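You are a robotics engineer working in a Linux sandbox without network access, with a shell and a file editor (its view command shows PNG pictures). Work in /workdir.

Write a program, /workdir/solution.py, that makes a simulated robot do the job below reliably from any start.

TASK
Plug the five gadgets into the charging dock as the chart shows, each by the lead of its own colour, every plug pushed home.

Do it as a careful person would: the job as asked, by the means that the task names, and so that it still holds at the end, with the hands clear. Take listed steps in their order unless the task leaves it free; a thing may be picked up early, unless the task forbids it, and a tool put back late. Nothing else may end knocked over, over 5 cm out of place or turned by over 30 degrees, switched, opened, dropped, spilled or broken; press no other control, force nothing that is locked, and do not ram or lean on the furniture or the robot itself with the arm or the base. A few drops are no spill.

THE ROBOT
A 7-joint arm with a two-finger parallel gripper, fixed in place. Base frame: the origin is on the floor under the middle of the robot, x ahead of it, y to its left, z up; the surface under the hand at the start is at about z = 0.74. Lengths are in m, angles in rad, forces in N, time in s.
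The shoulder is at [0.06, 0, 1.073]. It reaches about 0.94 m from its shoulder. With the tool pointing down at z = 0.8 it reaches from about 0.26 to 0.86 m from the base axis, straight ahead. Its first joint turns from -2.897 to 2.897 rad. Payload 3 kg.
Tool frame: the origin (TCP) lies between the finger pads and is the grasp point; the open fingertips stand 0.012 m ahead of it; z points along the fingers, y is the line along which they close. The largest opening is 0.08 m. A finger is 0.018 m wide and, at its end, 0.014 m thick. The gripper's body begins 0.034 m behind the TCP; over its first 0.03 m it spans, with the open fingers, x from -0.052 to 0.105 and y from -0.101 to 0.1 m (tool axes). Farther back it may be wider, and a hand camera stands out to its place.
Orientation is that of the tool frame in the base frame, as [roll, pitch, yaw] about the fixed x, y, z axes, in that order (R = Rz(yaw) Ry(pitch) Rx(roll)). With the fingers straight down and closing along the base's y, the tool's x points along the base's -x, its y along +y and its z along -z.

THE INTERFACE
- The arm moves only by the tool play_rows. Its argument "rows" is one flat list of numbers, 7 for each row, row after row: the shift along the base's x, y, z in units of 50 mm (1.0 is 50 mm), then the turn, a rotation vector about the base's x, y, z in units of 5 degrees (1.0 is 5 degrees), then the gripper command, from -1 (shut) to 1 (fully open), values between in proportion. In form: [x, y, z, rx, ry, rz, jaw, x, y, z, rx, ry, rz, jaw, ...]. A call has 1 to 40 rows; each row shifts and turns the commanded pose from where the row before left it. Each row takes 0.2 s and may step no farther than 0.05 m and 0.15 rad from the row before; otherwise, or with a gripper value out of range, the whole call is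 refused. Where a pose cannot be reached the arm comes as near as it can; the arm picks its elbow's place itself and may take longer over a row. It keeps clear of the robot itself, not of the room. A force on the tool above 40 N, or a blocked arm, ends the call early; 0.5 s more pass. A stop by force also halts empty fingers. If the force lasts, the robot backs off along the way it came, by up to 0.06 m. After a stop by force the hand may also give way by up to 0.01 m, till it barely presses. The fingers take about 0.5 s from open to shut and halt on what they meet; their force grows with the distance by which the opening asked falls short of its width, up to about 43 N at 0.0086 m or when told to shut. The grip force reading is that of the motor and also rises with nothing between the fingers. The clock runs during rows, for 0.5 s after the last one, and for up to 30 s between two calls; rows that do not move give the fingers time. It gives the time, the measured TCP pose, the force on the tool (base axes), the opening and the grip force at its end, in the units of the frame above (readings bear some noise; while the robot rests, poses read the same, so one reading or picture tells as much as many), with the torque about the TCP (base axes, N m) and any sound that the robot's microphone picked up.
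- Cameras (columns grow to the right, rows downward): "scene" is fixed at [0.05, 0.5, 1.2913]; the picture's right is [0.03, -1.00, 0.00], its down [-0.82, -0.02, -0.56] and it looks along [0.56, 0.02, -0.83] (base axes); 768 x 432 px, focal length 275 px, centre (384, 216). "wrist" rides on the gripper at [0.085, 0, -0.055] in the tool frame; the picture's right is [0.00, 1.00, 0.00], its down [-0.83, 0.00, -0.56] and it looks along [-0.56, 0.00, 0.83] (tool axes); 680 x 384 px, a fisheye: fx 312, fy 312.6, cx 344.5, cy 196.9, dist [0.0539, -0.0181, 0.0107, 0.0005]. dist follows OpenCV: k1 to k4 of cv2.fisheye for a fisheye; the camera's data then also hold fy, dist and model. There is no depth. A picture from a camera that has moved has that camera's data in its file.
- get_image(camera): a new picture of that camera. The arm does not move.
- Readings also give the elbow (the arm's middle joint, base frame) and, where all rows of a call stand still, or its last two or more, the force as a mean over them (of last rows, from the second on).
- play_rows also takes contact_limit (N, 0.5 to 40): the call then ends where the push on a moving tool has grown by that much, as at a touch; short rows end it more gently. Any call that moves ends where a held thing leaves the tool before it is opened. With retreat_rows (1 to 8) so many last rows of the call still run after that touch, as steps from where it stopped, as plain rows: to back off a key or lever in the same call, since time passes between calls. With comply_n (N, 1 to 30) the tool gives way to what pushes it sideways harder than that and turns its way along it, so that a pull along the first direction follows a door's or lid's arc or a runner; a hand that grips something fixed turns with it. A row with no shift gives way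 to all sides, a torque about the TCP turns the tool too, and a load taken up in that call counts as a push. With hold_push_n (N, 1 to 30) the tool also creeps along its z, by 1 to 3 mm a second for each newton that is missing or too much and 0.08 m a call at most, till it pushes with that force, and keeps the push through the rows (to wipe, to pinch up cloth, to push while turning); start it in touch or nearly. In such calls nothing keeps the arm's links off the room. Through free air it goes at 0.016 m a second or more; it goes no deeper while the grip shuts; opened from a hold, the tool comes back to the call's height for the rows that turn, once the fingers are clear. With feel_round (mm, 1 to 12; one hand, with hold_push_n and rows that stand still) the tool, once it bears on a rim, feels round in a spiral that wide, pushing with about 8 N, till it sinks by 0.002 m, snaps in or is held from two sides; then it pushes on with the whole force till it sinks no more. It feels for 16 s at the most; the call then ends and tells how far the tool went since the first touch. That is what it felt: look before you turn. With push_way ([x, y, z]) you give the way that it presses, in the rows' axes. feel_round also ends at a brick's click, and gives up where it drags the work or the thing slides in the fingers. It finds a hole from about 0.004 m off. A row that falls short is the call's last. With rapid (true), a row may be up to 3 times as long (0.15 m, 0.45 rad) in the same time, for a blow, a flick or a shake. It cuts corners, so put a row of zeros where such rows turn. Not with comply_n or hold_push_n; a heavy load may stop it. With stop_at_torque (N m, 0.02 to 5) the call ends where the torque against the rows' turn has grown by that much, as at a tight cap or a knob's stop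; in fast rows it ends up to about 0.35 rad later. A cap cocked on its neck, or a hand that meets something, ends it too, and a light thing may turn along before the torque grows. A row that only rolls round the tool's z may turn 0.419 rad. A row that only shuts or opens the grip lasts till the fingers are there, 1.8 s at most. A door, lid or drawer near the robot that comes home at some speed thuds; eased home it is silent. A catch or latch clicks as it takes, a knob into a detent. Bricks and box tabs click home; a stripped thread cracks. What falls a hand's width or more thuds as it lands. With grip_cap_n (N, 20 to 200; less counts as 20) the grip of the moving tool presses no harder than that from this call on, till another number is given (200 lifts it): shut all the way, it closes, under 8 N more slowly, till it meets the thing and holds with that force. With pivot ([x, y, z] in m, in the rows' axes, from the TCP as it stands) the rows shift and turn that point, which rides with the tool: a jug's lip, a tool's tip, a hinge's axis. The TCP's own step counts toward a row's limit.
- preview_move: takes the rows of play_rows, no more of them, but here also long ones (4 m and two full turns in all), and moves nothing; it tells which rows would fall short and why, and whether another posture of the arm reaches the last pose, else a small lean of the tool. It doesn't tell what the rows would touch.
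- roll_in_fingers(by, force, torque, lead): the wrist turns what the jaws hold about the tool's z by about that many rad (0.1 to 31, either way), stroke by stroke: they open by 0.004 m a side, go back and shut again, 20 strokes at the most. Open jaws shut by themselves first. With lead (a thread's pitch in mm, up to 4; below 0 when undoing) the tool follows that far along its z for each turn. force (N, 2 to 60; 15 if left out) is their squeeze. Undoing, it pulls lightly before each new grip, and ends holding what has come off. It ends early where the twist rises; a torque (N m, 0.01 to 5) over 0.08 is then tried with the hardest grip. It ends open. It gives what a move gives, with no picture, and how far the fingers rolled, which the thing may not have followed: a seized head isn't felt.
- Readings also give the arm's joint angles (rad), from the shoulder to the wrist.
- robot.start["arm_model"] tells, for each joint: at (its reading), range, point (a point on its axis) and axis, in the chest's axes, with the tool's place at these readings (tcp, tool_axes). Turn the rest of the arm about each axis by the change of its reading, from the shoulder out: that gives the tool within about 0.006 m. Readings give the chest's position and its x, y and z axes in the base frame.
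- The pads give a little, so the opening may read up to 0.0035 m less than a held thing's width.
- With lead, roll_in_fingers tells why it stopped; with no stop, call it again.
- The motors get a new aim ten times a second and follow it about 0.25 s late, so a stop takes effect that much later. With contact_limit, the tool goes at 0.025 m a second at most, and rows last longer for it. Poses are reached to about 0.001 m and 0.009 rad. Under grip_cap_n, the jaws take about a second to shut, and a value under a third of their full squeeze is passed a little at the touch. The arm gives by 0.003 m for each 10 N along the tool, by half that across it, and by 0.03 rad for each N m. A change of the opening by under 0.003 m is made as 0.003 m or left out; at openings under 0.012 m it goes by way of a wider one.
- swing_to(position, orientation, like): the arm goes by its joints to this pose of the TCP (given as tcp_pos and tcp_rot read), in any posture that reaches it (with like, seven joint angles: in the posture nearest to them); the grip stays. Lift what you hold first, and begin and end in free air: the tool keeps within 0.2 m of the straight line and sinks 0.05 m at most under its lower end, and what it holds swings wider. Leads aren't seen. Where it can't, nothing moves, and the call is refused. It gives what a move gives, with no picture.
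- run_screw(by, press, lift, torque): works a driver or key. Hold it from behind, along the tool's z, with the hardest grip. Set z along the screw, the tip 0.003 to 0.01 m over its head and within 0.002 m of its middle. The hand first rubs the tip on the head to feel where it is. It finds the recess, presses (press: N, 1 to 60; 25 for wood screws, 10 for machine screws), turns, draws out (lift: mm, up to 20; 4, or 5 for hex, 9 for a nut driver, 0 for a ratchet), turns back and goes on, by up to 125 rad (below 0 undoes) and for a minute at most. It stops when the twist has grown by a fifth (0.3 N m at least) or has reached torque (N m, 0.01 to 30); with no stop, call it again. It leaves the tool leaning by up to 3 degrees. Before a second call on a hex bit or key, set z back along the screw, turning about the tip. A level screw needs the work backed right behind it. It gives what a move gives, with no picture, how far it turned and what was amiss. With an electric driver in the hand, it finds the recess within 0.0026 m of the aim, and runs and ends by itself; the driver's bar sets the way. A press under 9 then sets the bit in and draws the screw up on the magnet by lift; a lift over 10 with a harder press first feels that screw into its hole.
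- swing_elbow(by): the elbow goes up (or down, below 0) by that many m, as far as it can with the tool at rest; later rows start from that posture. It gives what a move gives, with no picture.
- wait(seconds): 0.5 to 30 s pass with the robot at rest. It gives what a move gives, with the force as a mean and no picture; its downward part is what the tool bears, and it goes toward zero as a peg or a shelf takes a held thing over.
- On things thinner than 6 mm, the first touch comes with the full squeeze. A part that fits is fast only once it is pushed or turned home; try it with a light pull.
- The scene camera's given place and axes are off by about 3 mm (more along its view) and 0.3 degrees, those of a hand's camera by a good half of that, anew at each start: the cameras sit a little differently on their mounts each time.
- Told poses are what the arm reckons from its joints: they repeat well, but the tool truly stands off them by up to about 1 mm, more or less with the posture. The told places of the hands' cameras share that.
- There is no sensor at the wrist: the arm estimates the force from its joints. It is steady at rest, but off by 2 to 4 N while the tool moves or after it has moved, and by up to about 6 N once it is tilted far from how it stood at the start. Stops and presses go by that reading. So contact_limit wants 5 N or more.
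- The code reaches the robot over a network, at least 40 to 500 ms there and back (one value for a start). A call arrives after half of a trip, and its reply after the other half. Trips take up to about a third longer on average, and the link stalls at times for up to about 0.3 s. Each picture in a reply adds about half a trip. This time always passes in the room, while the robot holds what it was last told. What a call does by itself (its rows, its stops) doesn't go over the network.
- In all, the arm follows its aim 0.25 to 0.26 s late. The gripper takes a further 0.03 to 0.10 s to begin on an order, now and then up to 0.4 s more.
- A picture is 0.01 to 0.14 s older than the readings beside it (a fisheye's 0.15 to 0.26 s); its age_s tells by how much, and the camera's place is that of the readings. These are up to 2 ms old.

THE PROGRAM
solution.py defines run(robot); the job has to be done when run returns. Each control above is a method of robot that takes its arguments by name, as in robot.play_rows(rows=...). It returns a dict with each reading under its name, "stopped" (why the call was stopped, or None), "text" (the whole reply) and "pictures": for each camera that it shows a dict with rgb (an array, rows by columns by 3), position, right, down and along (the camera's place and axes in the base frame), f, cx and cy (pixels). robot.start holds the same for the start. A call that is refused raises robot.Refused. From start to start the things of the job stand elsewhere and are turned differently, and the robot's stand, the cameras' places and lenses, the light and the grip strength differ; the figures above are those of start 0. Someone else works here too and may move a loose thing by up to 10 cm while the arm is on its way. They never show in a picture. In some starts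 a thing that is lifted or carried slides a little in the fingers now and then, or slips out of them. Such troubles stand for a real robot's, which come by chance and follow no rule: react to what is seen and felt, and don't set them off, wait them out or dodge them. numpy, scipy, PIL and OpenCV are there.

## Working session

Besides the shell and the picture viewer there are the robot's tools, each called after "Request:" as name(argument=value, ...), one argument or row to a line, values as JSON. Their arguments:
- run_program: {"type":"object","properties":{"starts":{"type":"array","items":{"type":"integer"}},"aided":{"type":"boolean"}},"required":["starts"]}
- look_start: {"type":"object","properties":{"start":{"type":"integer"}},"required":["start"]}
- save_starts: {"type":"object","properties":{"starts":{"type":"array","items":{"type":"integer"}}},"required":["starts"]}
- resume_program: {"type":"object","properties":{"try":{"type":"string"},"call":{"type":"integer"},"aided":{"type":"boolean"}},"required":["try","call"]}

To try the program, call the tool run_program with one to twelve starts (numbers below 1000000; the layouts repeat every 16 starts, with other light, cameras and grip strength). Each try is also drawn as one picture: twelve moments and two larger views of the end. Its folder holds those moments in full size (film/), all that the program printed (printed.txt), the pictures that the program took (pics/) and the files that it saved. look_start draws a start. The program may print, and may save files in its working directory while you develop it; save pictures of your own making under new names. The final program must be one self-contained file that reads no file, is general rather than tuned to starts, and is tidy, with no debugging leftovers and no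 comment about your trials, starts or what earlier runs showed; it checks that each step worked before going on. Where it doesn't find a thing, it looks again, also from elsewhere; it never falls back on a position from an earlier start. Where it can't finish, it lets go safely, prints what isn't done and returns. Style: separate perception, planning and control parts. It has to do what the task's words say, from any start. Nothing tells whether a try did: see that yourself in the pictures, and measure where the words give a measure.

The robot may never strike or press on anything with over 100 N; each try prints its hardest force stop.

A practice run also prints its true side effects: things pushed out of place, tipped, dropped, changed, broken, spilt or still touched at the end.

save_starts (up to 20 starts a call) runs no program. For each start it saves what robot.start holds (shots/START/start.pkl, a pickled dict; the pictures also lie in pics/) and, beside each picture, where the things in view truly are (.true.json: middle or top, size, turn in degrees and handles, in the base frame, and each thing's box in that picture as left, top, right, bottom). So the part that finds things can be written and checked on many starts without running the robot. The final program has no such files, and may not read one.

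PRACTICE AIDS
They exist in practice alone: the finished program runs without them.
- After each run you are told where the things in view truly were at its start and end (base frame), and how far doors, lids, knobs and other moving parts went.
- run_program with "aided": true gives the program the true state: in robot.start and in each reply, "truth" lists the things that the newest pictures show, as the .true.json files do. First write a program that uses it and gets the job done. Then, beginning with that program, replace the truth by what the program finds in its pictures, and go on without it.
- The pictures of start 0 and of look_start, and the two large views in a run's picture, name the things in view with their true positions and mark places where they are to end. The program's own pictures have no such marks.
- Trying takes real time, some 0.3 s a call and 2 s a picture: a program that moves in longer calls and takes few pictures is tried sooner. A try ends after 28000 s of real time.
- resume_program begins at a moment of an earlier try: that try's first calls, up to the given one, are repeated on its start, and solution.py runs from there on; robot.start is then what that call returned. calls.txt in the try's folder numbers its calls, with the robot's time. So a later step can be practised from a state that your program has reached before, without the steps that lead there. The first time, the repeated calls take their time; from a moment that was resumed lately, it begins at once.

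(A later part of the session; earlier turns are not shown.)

View /workdir/dev/a.png

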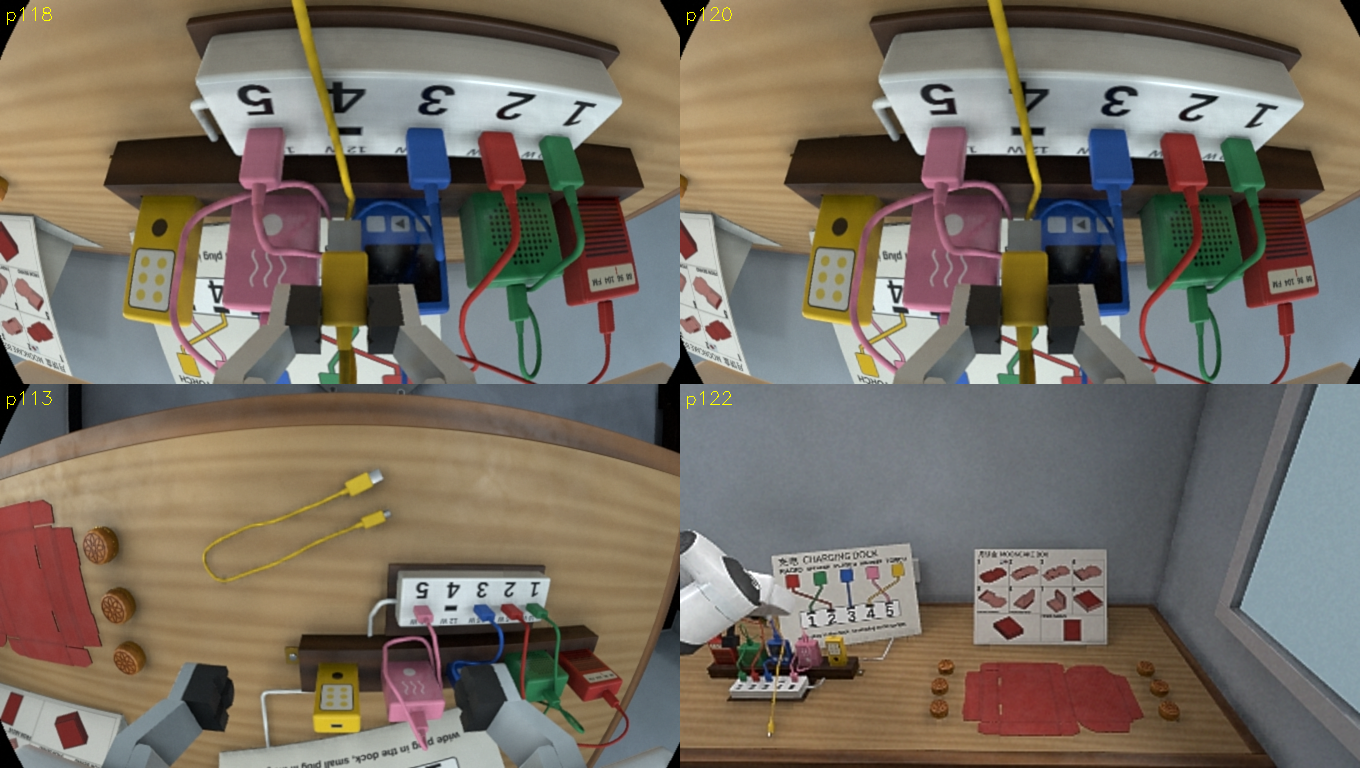

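```bash
cd /workdir; wc -l src/*.py; ls runs | tail -8; cat src/a_head.py src/o_plan.py
```

```text
   249 src/a_head.py
   155 src/b_cam.py
    98 src/c_dock.py
    27 src/d_gadgets.py
    29 src/e_chart.py
   169 src/f_plugs.py
   136 src/g_grip.py
    72 src/m_kin.py
    97 src/n_room.py
   330 src/o_plan.py
   103 src/s_arm.py
   489 src/t_skills.py
   211 src/u_job.py
  2165 total
044_start29
044_start31
045_start19
046_start19
047_start19
048_start42
048_start45
048_start47
"""Plug five gadgets into a charging dock, each by the lead of its own colour, as a chart shows.

A plug lies flat but has to go in upright. So each one is picked up with a leaning hand, stood on its
tip on the table and turned in the fingers till it points almost along them, and then tapped into its
socket and pushed home. The wide plug of a lead goes first, then the small one.

Parts: geometry and models of the things, perception, planning, control, and the job itself.
"""
import collections
import contextlib
import functools
import itertools
from dataclasses import dataclass, field, replace

import cv2
import numpy as np
from scipy.optimize import least_squares
from scipy.spatial.transform import Rotation

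# ======================================================================================================
# Geometry and models
# ======================================================================================================

UP = np.array([0.0, 0.0, 1.0])
TABLE_Z = 0.74                                  # as told for the robot; measured later on

# The dock, from the middle of its third slot: along the row of slots, toward the back, up.
SLOT_PITCH = 0.034
DOCK_HEIGHT = 0.0336
DOCK_TOP = (-0.088, 0.088, -0.034, 0.020)
DIGIT_ROW = -0.021

# Room taken by the fixed things, as a low and a high corner in the dock's frame, from the table up.
DOCK_BOX = np.array([[-0.089, -0.035, 0.0], [0.115, 0.021, 0.034]])
DOCK_PLATE = np.array([[-0.097, -0.043, 0.0], [0.115, 0.056, 0.009]])
RACK_BOX = np.array([[-0.205, 0.052, 0.0], [0.205, 0.106, 0.042]])
CHART_FOOT = np.array([[-0.3, 0.12, 0.0], [0.3, 0.5, 0.09]])
CHART_TOP = np.array([[-0.3, 0.21, 0.0], [0.3, 0.5, 0.27]])

# Shares of red, green and blue in a colour, once the dock's top is made grey.
COLOURS = {"red": (0.60, 0.205, 0.195), "green": (0.235, 0.455, 0.31), "blue": (0.18, 0.295, 0.525),
           "pink": (0.417, 0.264, 0.319), "yellow": (0.477, 0.395, 0.128)}
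BRIGHTNESS = {"red": 0.39, "green": 0.45, "blue": 0.4, "pink": 0.9, "yellow": 0.8}
GLOSS = 0.15                                    # the most white that a glint is taken to add
BACKGROUNDS = ((0.43, 0.337, 0.233), (0.333, 0.333, 0.334), (0.475, 0.31, 0.215), (0.30, 0.33, 0.37),
               (0.39, 0.32, 0.29))


def prism(back, front, width, thickness, radius):
    """Points that span a bar along x whose long edges are rounded."""
    angles = np.radians([0, 45, 90])
    corner = np.column_stack([width / 2 - radius * (1 - np.cos(angles)), thickness / 2 - radius * (1 - np.sin(angles))])
    return np.array([[x, sy * y, sz * z] for x in (back, front) for y, z in corner for sy in (-1, 1) for sz in (-1, 1)])


@dataclass(frozen=True)
class Shape:
    """A kind of plug. Its own axes: x toward the tip, y across its width, z through its thickness."""
    length: float
    width: float
    thickness: float
    tip: float
    tip_width: float
    tip_thickness: float
    rounding: float

    @property
    def hole(self):
        return self.tip_width + 0.001, self.tip_thickness + 0.001

    @property
    def diagonal(self):
        return np.hypot(self.width - 2 * self.rounding, self.thickness - 2 * self.rounding) + 2 * self.rounding

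    def parts(self):
        end = self.length / 2
        return (prism(-end, end, self.width, self.thickness, self.rounding),
                prism(-end - BOOT, -end, 0.0056, 0.0056, 0.0028),
                prism(end, end + self.tip, self.tip_width, self.tip_thickness, min(self.rounding, self.tip_thickness / 2)))


WIDE = Shape(0.0255, 0.016, 0.0086, 0.012, 0.012, 0.0045, 0.0012)
SMALL_FLAT = Shape(0.0235, 0.012, 0.008, 0.007, 0.0083, 0.0026, 0.0012)
SMALL_ROUND = Shape(0.0235, 0.010, 0.010, 0.0103, 0.004, 0.004, 0.005)
CORD = Shape(0.018, 0.0035, 0.0035, 0.0, 0.0035, 0.0035, 0.00175)      # a piece of cord, to be taken like a plug
LEAD_LENGTH = 0.38
BOOT = 0.0085                                   # the sleeve between a plug's body and its cord
HOLD_BEHIND = 0.009                             # how far behind its middle a plug is held


def unit(v):
    v = np.asarray(v, float)
    return v / np.linalg.norm(v)


def level(v):
    """The horizontal direction of v."""
    return unit([v[0], v[1], 0.0])


def turn(rotvec):
    return Rotation.from_rotvec(rotvec).as_matrix()


def turn_between(r_from, r_to):
    return Rotation.from_matrix(r_to @ r_from.T).as_rotvec()


def tool_axes(heading, lean=0.0):
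    """Tool axes with x toward heading and the fingers down, swung toward heading by lean (degrees)."""
    h, t = level(heading), np.radians(lean)
    x, z = h * np.cos(t) + UP * np.sin(t), h * np.sin(t) - UP * np.cos(t)
    return np.column_stack([x, np.cross(z, x), z])


def tool_lean(axes):
    return np.degrees(np.arctan2(axes[2, 0], -axes[2, 2]))


@dataclass
class Site:
    """The dock's frame: origin in its third slot, 'along' from slot 1 to 5, 'back' toward the gadgets."""
    origin: np.ndarray
    yaw: float

    @property
    def along(self):
        return np.array([np.cos(self.yaw), np.sin(self.yaw), 0.0])

    @property
    def back(self):
        return np.cross(UP, self.along)

    @property
    def table(self):
        return self.origin[2] - DOCK_HEIGHT

    def at(self, along, back, height):
        """A point by its place in this frame and its height over the table."""
        return self.origin + along * self.along + back * self.back + (height - DOCK_HEIGHT) * UP

    def local(self, points):
        return (np.asarray(points) - self.at(0, 0, 0)) @ np.column_stack([self.along, self.back, UP])

    def heading(self, degrees):
        """A horizontal direction: 0 is to the front, 90 along the slots, -90 the other way."""
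        a = np.radians(degrees)
        return np.sin(a) * self.along - np.cos(a) * self.back

    def slot(self, number):
        return self.at((number - 3) * SLOT_PITCH, 0, DOCK_HEIGHT)


@dataclass
class Socket:
    """The middle of a hole's mouth, and the plug that it takes."""
    place: np.ndarray
    shape: Shape


@dataclass
class Plug:
    """The middle of a plug's body and its axes: x toward the tip, y across its width or, on edge, its thickness."""
    shape: Shape
    centre: np.ndarray
    axes: np.ndarray
    on_edge: bool = False
    misfit: float = 0.0

    @property
    def axis(self):
        return self.axes[:, 0]

    @property
    def across(self):
        return self.shape.thickness if self.on_edge else self.shape.width

    @property
    def height(self):
        return self.shape.width if self.on_edge else self.shape.thickness

    @property
    def tip(self):
        return self.centre + (self.shape.length / 2 + self.shape.tip) * self.axis

    @property
    def hold(self):
        """The point of its axis by which it is held."""
        return self.centre - HOLD_BEHIND * self.axis

    @property
    def bottom(self):
        """The height of its lowest corner."""
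        return np.vstack(self.parts())[:, 2].min()

    @property
    def pitch(self):
        return np.arcsin(self.axis[2])

    def parts(self):
        """The corners of the body, the boot and the metal tip."""
        return [(part[:, [0, 2, 1]] if self.on_edge else part) @ self.axes.T + self.centre for part in self.shape.parts]

    def carried(self, position, axes):
        """From the tool's frame to the room, with the tool at this pose."""
        return replace(self, centre=position + axes @ self.centre, axes=axes @ self.axes)

    def seen_from(self, position, axes):
        """From the room to the frame of the tool at this pose."""
        return replace(self, centre=(self.centre - position) @ axes, axes=axes.T @ self.axes)


@dataclass
class Bench:
    """What is known of the fixed things: the dock, the gadgets' sockets, and the plugs that are home."""
    site: Site
    sockets: dict = field(default_factory=dict)
    seated: list = field(default_factory=list)

    def is_taken(self, socket):
        return any(np.linalg.norm(socket.place - seated.place) < 0.005 for seated in self.seated)

    def without(self, socket):
        return replace(self, seated=[s for s in self.seated if np.linalg.norm(socket.place - s.place) > 0.005])

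    def forget(self, socket):
        self.seated = self.without(socket).seated

    def _box(self, socket, along, back, low, high):
        """A box is a low and a high corner in the dock's frame."""
        return self.site.local(socket.place) + np.array([[-along, -back, low], [along, back, high]])

    def gadget_boxes(self):
        return [self._box(s, 0.036, 0.017, self.site.table - s.place[2], 0.0) for s in self.sockets.values()]

    def seated_boxes(self):
        bodies = [self._box(s, s.shape.width / 2, s.shape.thickness / 2, 0.0, s.shape.length) for s in self.seated]
        return bodies + [self._box(s, 0.0028, 0.0028, s.shape.length, s.shape.length + BOOT) for s in self.seated]

    def boxes(self):
        return [DOCK_BOX, DOCK_PLATE, RACK_BOX, CHART_FOOT, CHART_TOP] + self.gadget_boxes() + self.seated_boxes()

    def coloured_things(self):
        """The corners of the things that bear the leads' colours but are no loose plugs."""
        return [np.array([self.site.at(*corner) for corner in itertools.product(*(box + [[-0.003], [0.003]]).T)])
                for box in self.gadget_boxes() + self.seated_boxes()]


TAKE_LEAN = 46.0                # the hand's best lean over a lying plug; its back just clears the table
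PROP_ANGLES = (-5, 0, 4, 9)     # how far a plug on its tip may stand against the way that it is to be turned
STEEPEST_HOLD = 61.0            # the greatest angle in the fingers from which a plug can be stood on its tip
PROP_TILT = 10.0                # how far it is let to tilt that way; from there on, the hand turns
PROP_FORCE = 13.0               # how hard it is pressed down meanwhile
PRESS_LIFT = 0.003              # how far a plug stands out under the fingers, so that it can be pressed flat
FEEL_ANGLES = (-8.0, 50.0)      # how far from upright it is when its place in the fingers is felt for
PLAY = 0.004                    # between each finger and the plug, as the hand comes down round it
HOVER = 0.05                    # how far over a plug the hand stops to look
LOW = 0.045                     # the least height at which a plug is carried
OVER_THE_CORDS = 0.19           # the height at which the hand passes over the leads that are plugged in
TETHER = 0.22                   # how far from its seated end a lead's other end is worked on


def hold_angle(grip):
    """How far a held plug points away from the fingers' direction, toward the camera, in degrees."""
    return np.degrees(np.arctan2(grip.axis[0], grip.axis[2]))


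def rear_grip(shape, angle):
    """A plug that is held by its rear end, at this angle in the fingers."""
    axes = turn([0, np.radians(angle - 90), 0]) @ np.diag([1.0, -1.0, -1.0])
    return Plug(shape, np.array([-0.003, 0.0, 0.004]) + HOLD_BEHIND * axes[:, 0], axes)


def fingers_at(place, heading, lean, floor):
    """The tool's pose with the fingers' lowest edge over a place, at the height of floor."""
    axes = tool_axes(heading, lean)
    lowest = FINGER_ENDS[0 if lean > 0 else 1] if abs(lean) > 5 else FINGER_ENDS.mean(0)
    return np.array([place[0], place[1], floor]) - axes @ lowest, axes


def fingers_round(plug, heading, lean, shift=0.0, lift=0.0):
    """The tool's pose with the fingers reaching to a lying plug's underside, at its hold or farther along."""
    place = plug.hold + shift * plug.axis
    underside = max(plug.bottom, place[2] - plug.height / 2)
    return fingers_at(place, heading, lean, max(plug.bottom, underside + lift) + 0.0003)


def upright_pose(grip, tip, heading, tilt=0.0):
    """The tool's pose that puts the held plug's tip at this place, tilted from upright toward heading."""
    axes = tool_axes(heading, tilt - hold_angle(grip))
    return tip - axes @ grip.tip, axes


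def prop_pose(grip, tip, heading, tilt, turned):
    """The tool's pose once a plug that was set on its tip with this tilt has been turned by so many degrees."""
    return upright_pose(pivoted(grip, turned), tip, heading, np.clip(tilt + turned, -PROP_TILT, PROP_TILT))


def cheapest(options, extra_cost):
    """The option with the least whole cost, or None. Each comes with a first cost; extra_cost may give None to rule it out."""
    best = (np.inf, None)
    for cost, *option in sorted(options, key=lambda option: option[0]):
        if cost >= best[0]:
            break
        extra = extra_cost(best[0] - cost, *option)
        if extra is not None and cost + extra < best[0]:
            best = (cost + extra, option)
    return best[1]


def varied(options, failures):
    """Options with their first costs shaken a little, so that a way that has failed is not taken over and over."""
    chance = np.random.default_rng(failures)
    return [(cost + chance.uniform(0, min(max(failures - 1, 0), 4)), *option) for cost, *option in options]


@dataclass
class Grasp:
    """A way to take a lying plug, or a piece of cord."""
    plug: Plug
    pose: tuple
    opening: float

    @classmethod
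    def of(cls, plug, lean, twist=0, lift=0.0, shift=0.0):
        askew = np.radians(twist)
        opening = plug.shape.diagonal / abs(np.cos(askew)) + 0.018 * abs(np.tan(askew)) + 2 * PLAY
        return cls(plug, fingers_round(plug, turn(askew * UP) @ plug.axis, lean, shift, lift), opening)

    def trouble(self, room, kinematics, budget):
        """A cost for the leads that are in the hand's way. None if it is over the budget or the hand has no room."""
        under_fingers = room.in_the_way(self.pose, finger_boxes(self.opening + 0.002), 0.001)
        cost = min(30, under_fingers + room.in_the_way(self.pose, HAND, 0.001) / 4) / 2
        if cost < budget and min(room.clearance(raised(self.pose, h), self.opening) for h in (0, 0.02, 0.05)) > 0.003 \
                and kinematics.reaches(self.pose, raised(self.pose, HOVER)):
            return cost
        return None


def plan_grasp(room, kinematics, plug, failures):
    """The best way to take a lying plug, or None.

    Best is a hand that leans far. Taken too steeply, the plug has to be pressed flat afterwards; taken from its tip's
    side, it can only be laid elsewhere."""
    options = []
    for lean, twist in itertools.product((TAKE_LEAN, 38, 31, 24, 18, 12, 6, 0), (0, 15, -15, 30, -30)):
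        give = np.clip((TAKE_LEAN - lean) / 34, 0, 1)         # a leaning hand presses down a cord that holds its plug up
        laid = lying(plug.shape, plug.centre, plug.axis, plug.bottom, plug.on_edge, max(plug.pitch, give * plug.pitch))
        angle, cost = 90 - lean + np.degrees(laid.pitch), abs(twist) / 10 + 15 * (laid.pitch - plug.pitch) ** 2
        if angle < STEEPEST_HOLD - 1:
            options.append((cost + max(0.0, angle - 45) / 8, laid, lean, twist, -0.0015, 0.0))
        else:
            options += [(cost + 3 + angle / 60 + 300 * shift, laid, lean, twist, PRESS_LIFT, shift + 0.009 * (lean == 0))
                        for shift in (0.0015, 0.007)]
    for lean, twist, shift in itertools.product((0, 20, -20), (0, 20, -20, 40, -40, 180, 160, -160, 140, -140), (0.006, 0.012)):
        cost = 9 + abs(lean) / 20 + 100 * shift + min(abs(twist), 180 - abs(twist)) / 12 + (abs(twist) > 90)
        options.append((cost, plug, lean, twist, PRESS_LIFT, shift))
    best = cheapest(varied(options, failures), lambda budget, *way: Grasp.of(*way).trouble(room, kinematics, budget))
    return best and Grasp.of(*best)


def plan_second_look(room, kinematics, plug, pose):
    """A pose near this one over a plug, with the hand leaning otherwise, so that the two views tell its height. Or None."""
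    own = tool_lean(pose[1])
    for lean in sorted((0, 10, 20, 35, TAKE_LEAN), key=lambda lean: -abs(lean - own)):
        other = raised(fingers_round(plug, pose[1][:, 0], lean), HOVER)
        if abs(lean - own) > 19 and min(room.clearance(p, 0.05) for p in kinematics.line(pose, other)) > 0.004 and kinematics.reaches(other):
            return other
    return None


def plan_tow(room, kinematics, plug, cord, failures):
    """How to draw a plug into the open by its cord: the grasp on the cord and where to take it, or None."""
    site = room.site
    options = [(abs(distance - 0.06) / 0.03 + abs(lean) / 20 + abs(twist) / 180, piece, lean, twist, distance)
               for piece, distance in cord[1:] for lean in (0, 20) for twist in (0, 180)]
    best = cheapest(varied(options, failures), lambda budget, *way: Grasp.of(*way[:3]).trouble(room, kinematics, budget))
    if best is None:
        return None
    grasp, distance, goals = Grasp.of(*best[:3]), best[3], []
    for along, back in itertools.product(np.arange(-0.26, 0.27, 0.02), (-0.15, -0.17, -0.19)):
        place = site.at(along, back, 0)
        to_plug = (plug.centre - place) * (1, 1, 0)
        towed = place + min(distance, np.linalg.norm(to_plug)) * unit(to_plug)
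        pose = fingers_at(place, to_plug * np.sign(to_plug @ grasp.pose[1][:, 0]), 0, site.table + 0.014)
        goals.append((max(site.local(towed)[1], -0.11) / 0.01 + np.linalg.norm(to_plug) / 0.06, towed, pose))

    def extra_cost(budget, towed, pose):
        cost = room.crowding(towed, 0.03) / 40
        return cost if cost < budget and room.clearance(pose, 0.02) > 0.005 and kinematics.reaches(pose) else None

    goal = cheapest(goals, extra_cost)
    return goal and (grasp, goal[1])


def work_spots(room, near, heading, anchor):
    """Places and headings on the table's free front, each with a cost for its distance and its turn."""
    site, spots = room.site, []
    for along, back in itertools.product(np.arange(-0.24, 0.25, 0.02), (-0.09, -0.11, -0.13, -0.15, -0.17)):
        place = site.at(along, back, 0)
        if anchor is None or np.linalg.norm((place - anchor)[:2]) < TETHER:
            for degrees in range(-75, 121, 15):
                turned = np.degrees(np.arccos(np.clip(site.heading(degrees) @ level(heading), -1, 1)))
                cost = np.linalg.norm((place - near)[:2]) / 0.04 + turned / 40 + abs(degrees) / 120
                spots.append((cost, place, site.heading(degrees)))
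    return spots


def plan_flattening(room, kinematics, grip, pose, anchor):
    """Where to press a held plug flat on the table, with the hand at its full lean: the grasp that it ends in, or None."""
    def grasp(place, heading):
        return Grasp.of(lying(grip.shape, place, heading, room.site.table, grip.on_edge), TAKE_LEAN)

    def extra_cost(budget, place, heading):
        cost = room.crowding(place, 0.022) / 3
        trouble = grasp(place, heading).trouble(room, kinematics, budget - cost) if cost < budget else None
        return None if trouble is None else cost + trouble

    spot = cheapest(work_spots(room, grip.carried(*pose).centre, pose[1][:, 0], anchor), extra_cost)
    return spot and grasp(*spot)


def plan_prop(room, kinematics, grip, pose, anchor, turn_by):
    """Where to set a held plug on its tip in order to turn it by so many degrees: place, heading and tilt, or None.

    The farther the hand can lean back, the less the tip skids. On the dock's top the camera leaves more room for that."""
    site, near = room.site, grip.carried(*pose).centre
    on_the_dock = [(np.linalg.norm((place - near)[:2]) / 0.08 + abs(degrees) / 60 + 5 * (anchor is None), place, site.heading(degrees))
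                   for place in (site.at(along, DIGIT_ROW, DOCK_HEIGHT) for along in np.arange(-0.075, 0.076, 0.015))
                   for degrees in range(-60, 91, 15)]
    options = []
    for against in PROP_ANGLES:
        tilt = -np.sign(turn_by) * against
        position, axes = upright_pose(grip, np.zeros(3), site.back, tilt)
        headroom = min(position[2] + HAND_CORNERS @ axes[2]) - 0.004
        spots = on_the_dock * int(headroom > -DOCK_HEIGHT) + (work_spots(room, near, pose[1][:, 0], anchor) if headroom > 0 else [])
        options += [(cost + against / 2.5, place, heading, tilt) for cost, place, heading in spots]

    def extra_cost(budget, place, heading, tilt):
        poses = [prop_pose(grip, place, heading, tilt, turn_by * share) for share in (0, 0.5, 1)]
        return standing_cost(room, kinematics, grip, pose, place, poses, budget)

    return cheapest(options, extra_cost)


def plan_feeling(room, kinematics, grip, pose, anchor):
    """Where on the table to feel how a held plug sits: place and heading, or None."""
    def extra_cost(budget, place, heading):
        poses = [upright_pose(grip, place, heading, tilt) for tilt in FEEL_ANGLES]
        return standing_cost(room, kinematics, grip, pose, place, poses, budget)

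    return cheapest(work_spots(room, grip.carried(*pose).tip, pose[1][:, 0], anchor), extra_cost)


def standing_cost(room, kinematics, grip, start, place, poses, budget):
    """A cost for the leads near a plug that stands at this place. None if it is over the budget or the hand cannot get there."""
    cost = room.crowding(place, 0.016) / 2 + sum(room.in_the_way(pose, HAND, 0.002) for pose in poses) / 12
    if cost < budget and min(room.clearance(raised(pose, -0.001), grip.across) for pose in poses) > 0.001 \
            and kinematics.reaches(*poses, raised(poses[0], 0.03)) \
            and plan_route(room, kinematics, start, raised(poses[0], 0.012), grip.across, LOW, grip):
        return cost
    return None


def plan_put_down(room, kinematics, grip, pose, anchor, roll, failures):
    """Where to let go of a held plug so that it comes to lie in the open: the tool's pose, or None.

    A plug on edge is rolled by some degrees, so that it falls flat."""
    plug, angle = grip.carried(*pose), hold_angle(grip)

    def release(place, heading):
        axes = turn(np.radians(roll) * heading) @ tool_axes(heading * np.sign(angle), np.clip(90 * np.sign(angle) - angle, -25, 40))
        lowest = min(min(np.vstack(grip.parts() + [FINGER_ENDS]) @ axes[2]), min(HAND_CORNERS @ axes[2]) - 0.004)
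        return place - (axes @ grip.centre) * (1, 1, 0) + (0.002 - lowest) * UP, axes

    def extra_cost(budget, place, heading):
        pose = release(place, heading)
        cost = room.crowding(place, 0.035) / 5 + abs(room.site.local(place)[1] + 0.155) / 0.03
        if cost < budget and room.clearance(pose, 0.04) > 0.005 and kinematics.reaches(pose):
            again = Grasp.of(lying(grip.shape, place, heading, room.site.table), TAKE_LEAN)
            return cost + max(0.0, 0.028 - room.clearance(raised(again.pose, 0.02), 0.03)) / 0.004
        return None

    spot = cheapest(varied(work_spots(room, plug.centre, pose[1][:, 0] * np.sign(angle), anchor), failures), extra_cost)
    return spot and release(*spot)


def plan_laying(room, kinematics, grip, slot, failures):
    """Poses that let a lead down, hanging by its wide plug, so that its other end comes to lie in the open. Or None."""
    site = room.site
    along = site.local(slot)[0]

    def way(aside, back):
        return [upright_pose(grip, site.at(along + aside, back, height), site.heading(0), 25) for height in (LEAD_LENGTH, LEAD_LENGTH - 0.12)]

    def extra_cost(budget, aside, back):
        cost = sum(room.crowding(site.at(along + aside * share, back * share, 0), 0.04) for share in (0.7, 0.45)) / 100
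        return cost if cost < budget and kinematics.reaches(*way(aside, back)) else None

    options = [(abs(aside - 0.05) / 0.05 + (back + 0.245) / 0.02, aside, back)
               for aside in np.arange(-0.12, 0.121, 0.03) for back in (-0.245, -0.22, -0.19)]
    best = cheapest(varied(options, failures), extra_cost)
    return best and way(*best)


def plan_insertion(room, kinematics, grip, socket):
    """The heading with which the hand has most room to put the held plug into this socket, or None."""
    if grip.shape == SMALL_ROUND:
        choices = (0, -30, 30, -60, 60, -90, 90)
    else:
        choices = (-90, 90) if grip.on_edge else (0,)
    options = []
    for degrees in choices:
        heading = room.site.heading(degrees)
        home, over = (upright_pose(grip, socket.place + h * UP, heading) for h in (-grip.shape.tip, 0.03))
        gap = room.clearance(home, grip.across)
        if gap > (0.001 if grip.shape == WIDE else 0.003) and kinematics.reaches(home, over):
            options.append((min(gap, 0.008) - abs(degrees) * 1e-5, degrees))
    return room.site.heading(max(options)[1]) if options else None


def plan_leaning_touch(room, kinematics, grip, place, heading):
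    """The tool's pose with the held plug's tip at this place and leaning as far as there is room for, or None."""
    for tilt in (45, 35, 25):
        pose = upright_pose(grip, place, heading, tilt)
        if room.clearance(pose, grip.across) > 0.003 and kinematics.reaches(pose, raised(pose, 0.012)):
            return pose
    return None


def plan_regrip(room, kinematics, socket):
    """How to hold a plug that stands in this socket: the grip and the tool's pose, or None."""
    for angle in range(20, -1, -4):
        grip = rear_grip(socket.shape, angle)
        heading = plan_insertion(room, kinematics, grip, socket)
        if heading is not None:
            return grip, upright_pose(grip, socket.place - socket.shape.tip * UP, heading)
    return None


def best_hold_angle(room, kinematics, grip, socket, square):
    """The angle in the fingers that does for this socket with the least turning and some to spare, or None.

    A plug that may be askew between the pads has to be turned by some degrees: that squares it."""
    @functools.cache
    def works(angle):
        return plan_insertion(room, kinematics, pivoted(grip, angle - now), socket) is not None

    now = hold_angle(grip)
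    if square and works(now):
        return now
    for spare in (4, 2, 0):
        for angle in range(26, 1, -2):
            if abs(angle - now) > (2 if square else 7) and all(works(angle + off) for off in (0, spare, -spare)):
                return angle
    return None


class TapSearch:
    """Where a hole may be, after taps that missed it. Offsets are across and along the camera's line of sight."""

    def __init__(self, window, doubt):
        self.window = np.array(window)
        self.grid = np.stack(np.meshgrid(*[np.arange(-0.005, 0.00501, 0.0002)] * 2), -1)
        spread = (self.grid / doubt) ** 2
        self.belief = np.exp(-spread.sum(2) / 2) + 0.03 * np.exp(-spread.sum(2) / 12)

    def _finds(self, offset):
        return np.exp(-(((self.grid - offset) / self.window) ** 4).sum(2))

    def missed(self, offset):
        self.belief = self.belief * (1 - 0.85 * self._finds(offset))

    def next(self):
        chance = cv2.filter2D(self.belief, -1, self._finds(np.zeros(2)), borderType=cv2.BORDER_CONSTANT)
        return self.grid[np.unravel_index(chance.argmax(), chance.shape)]
```

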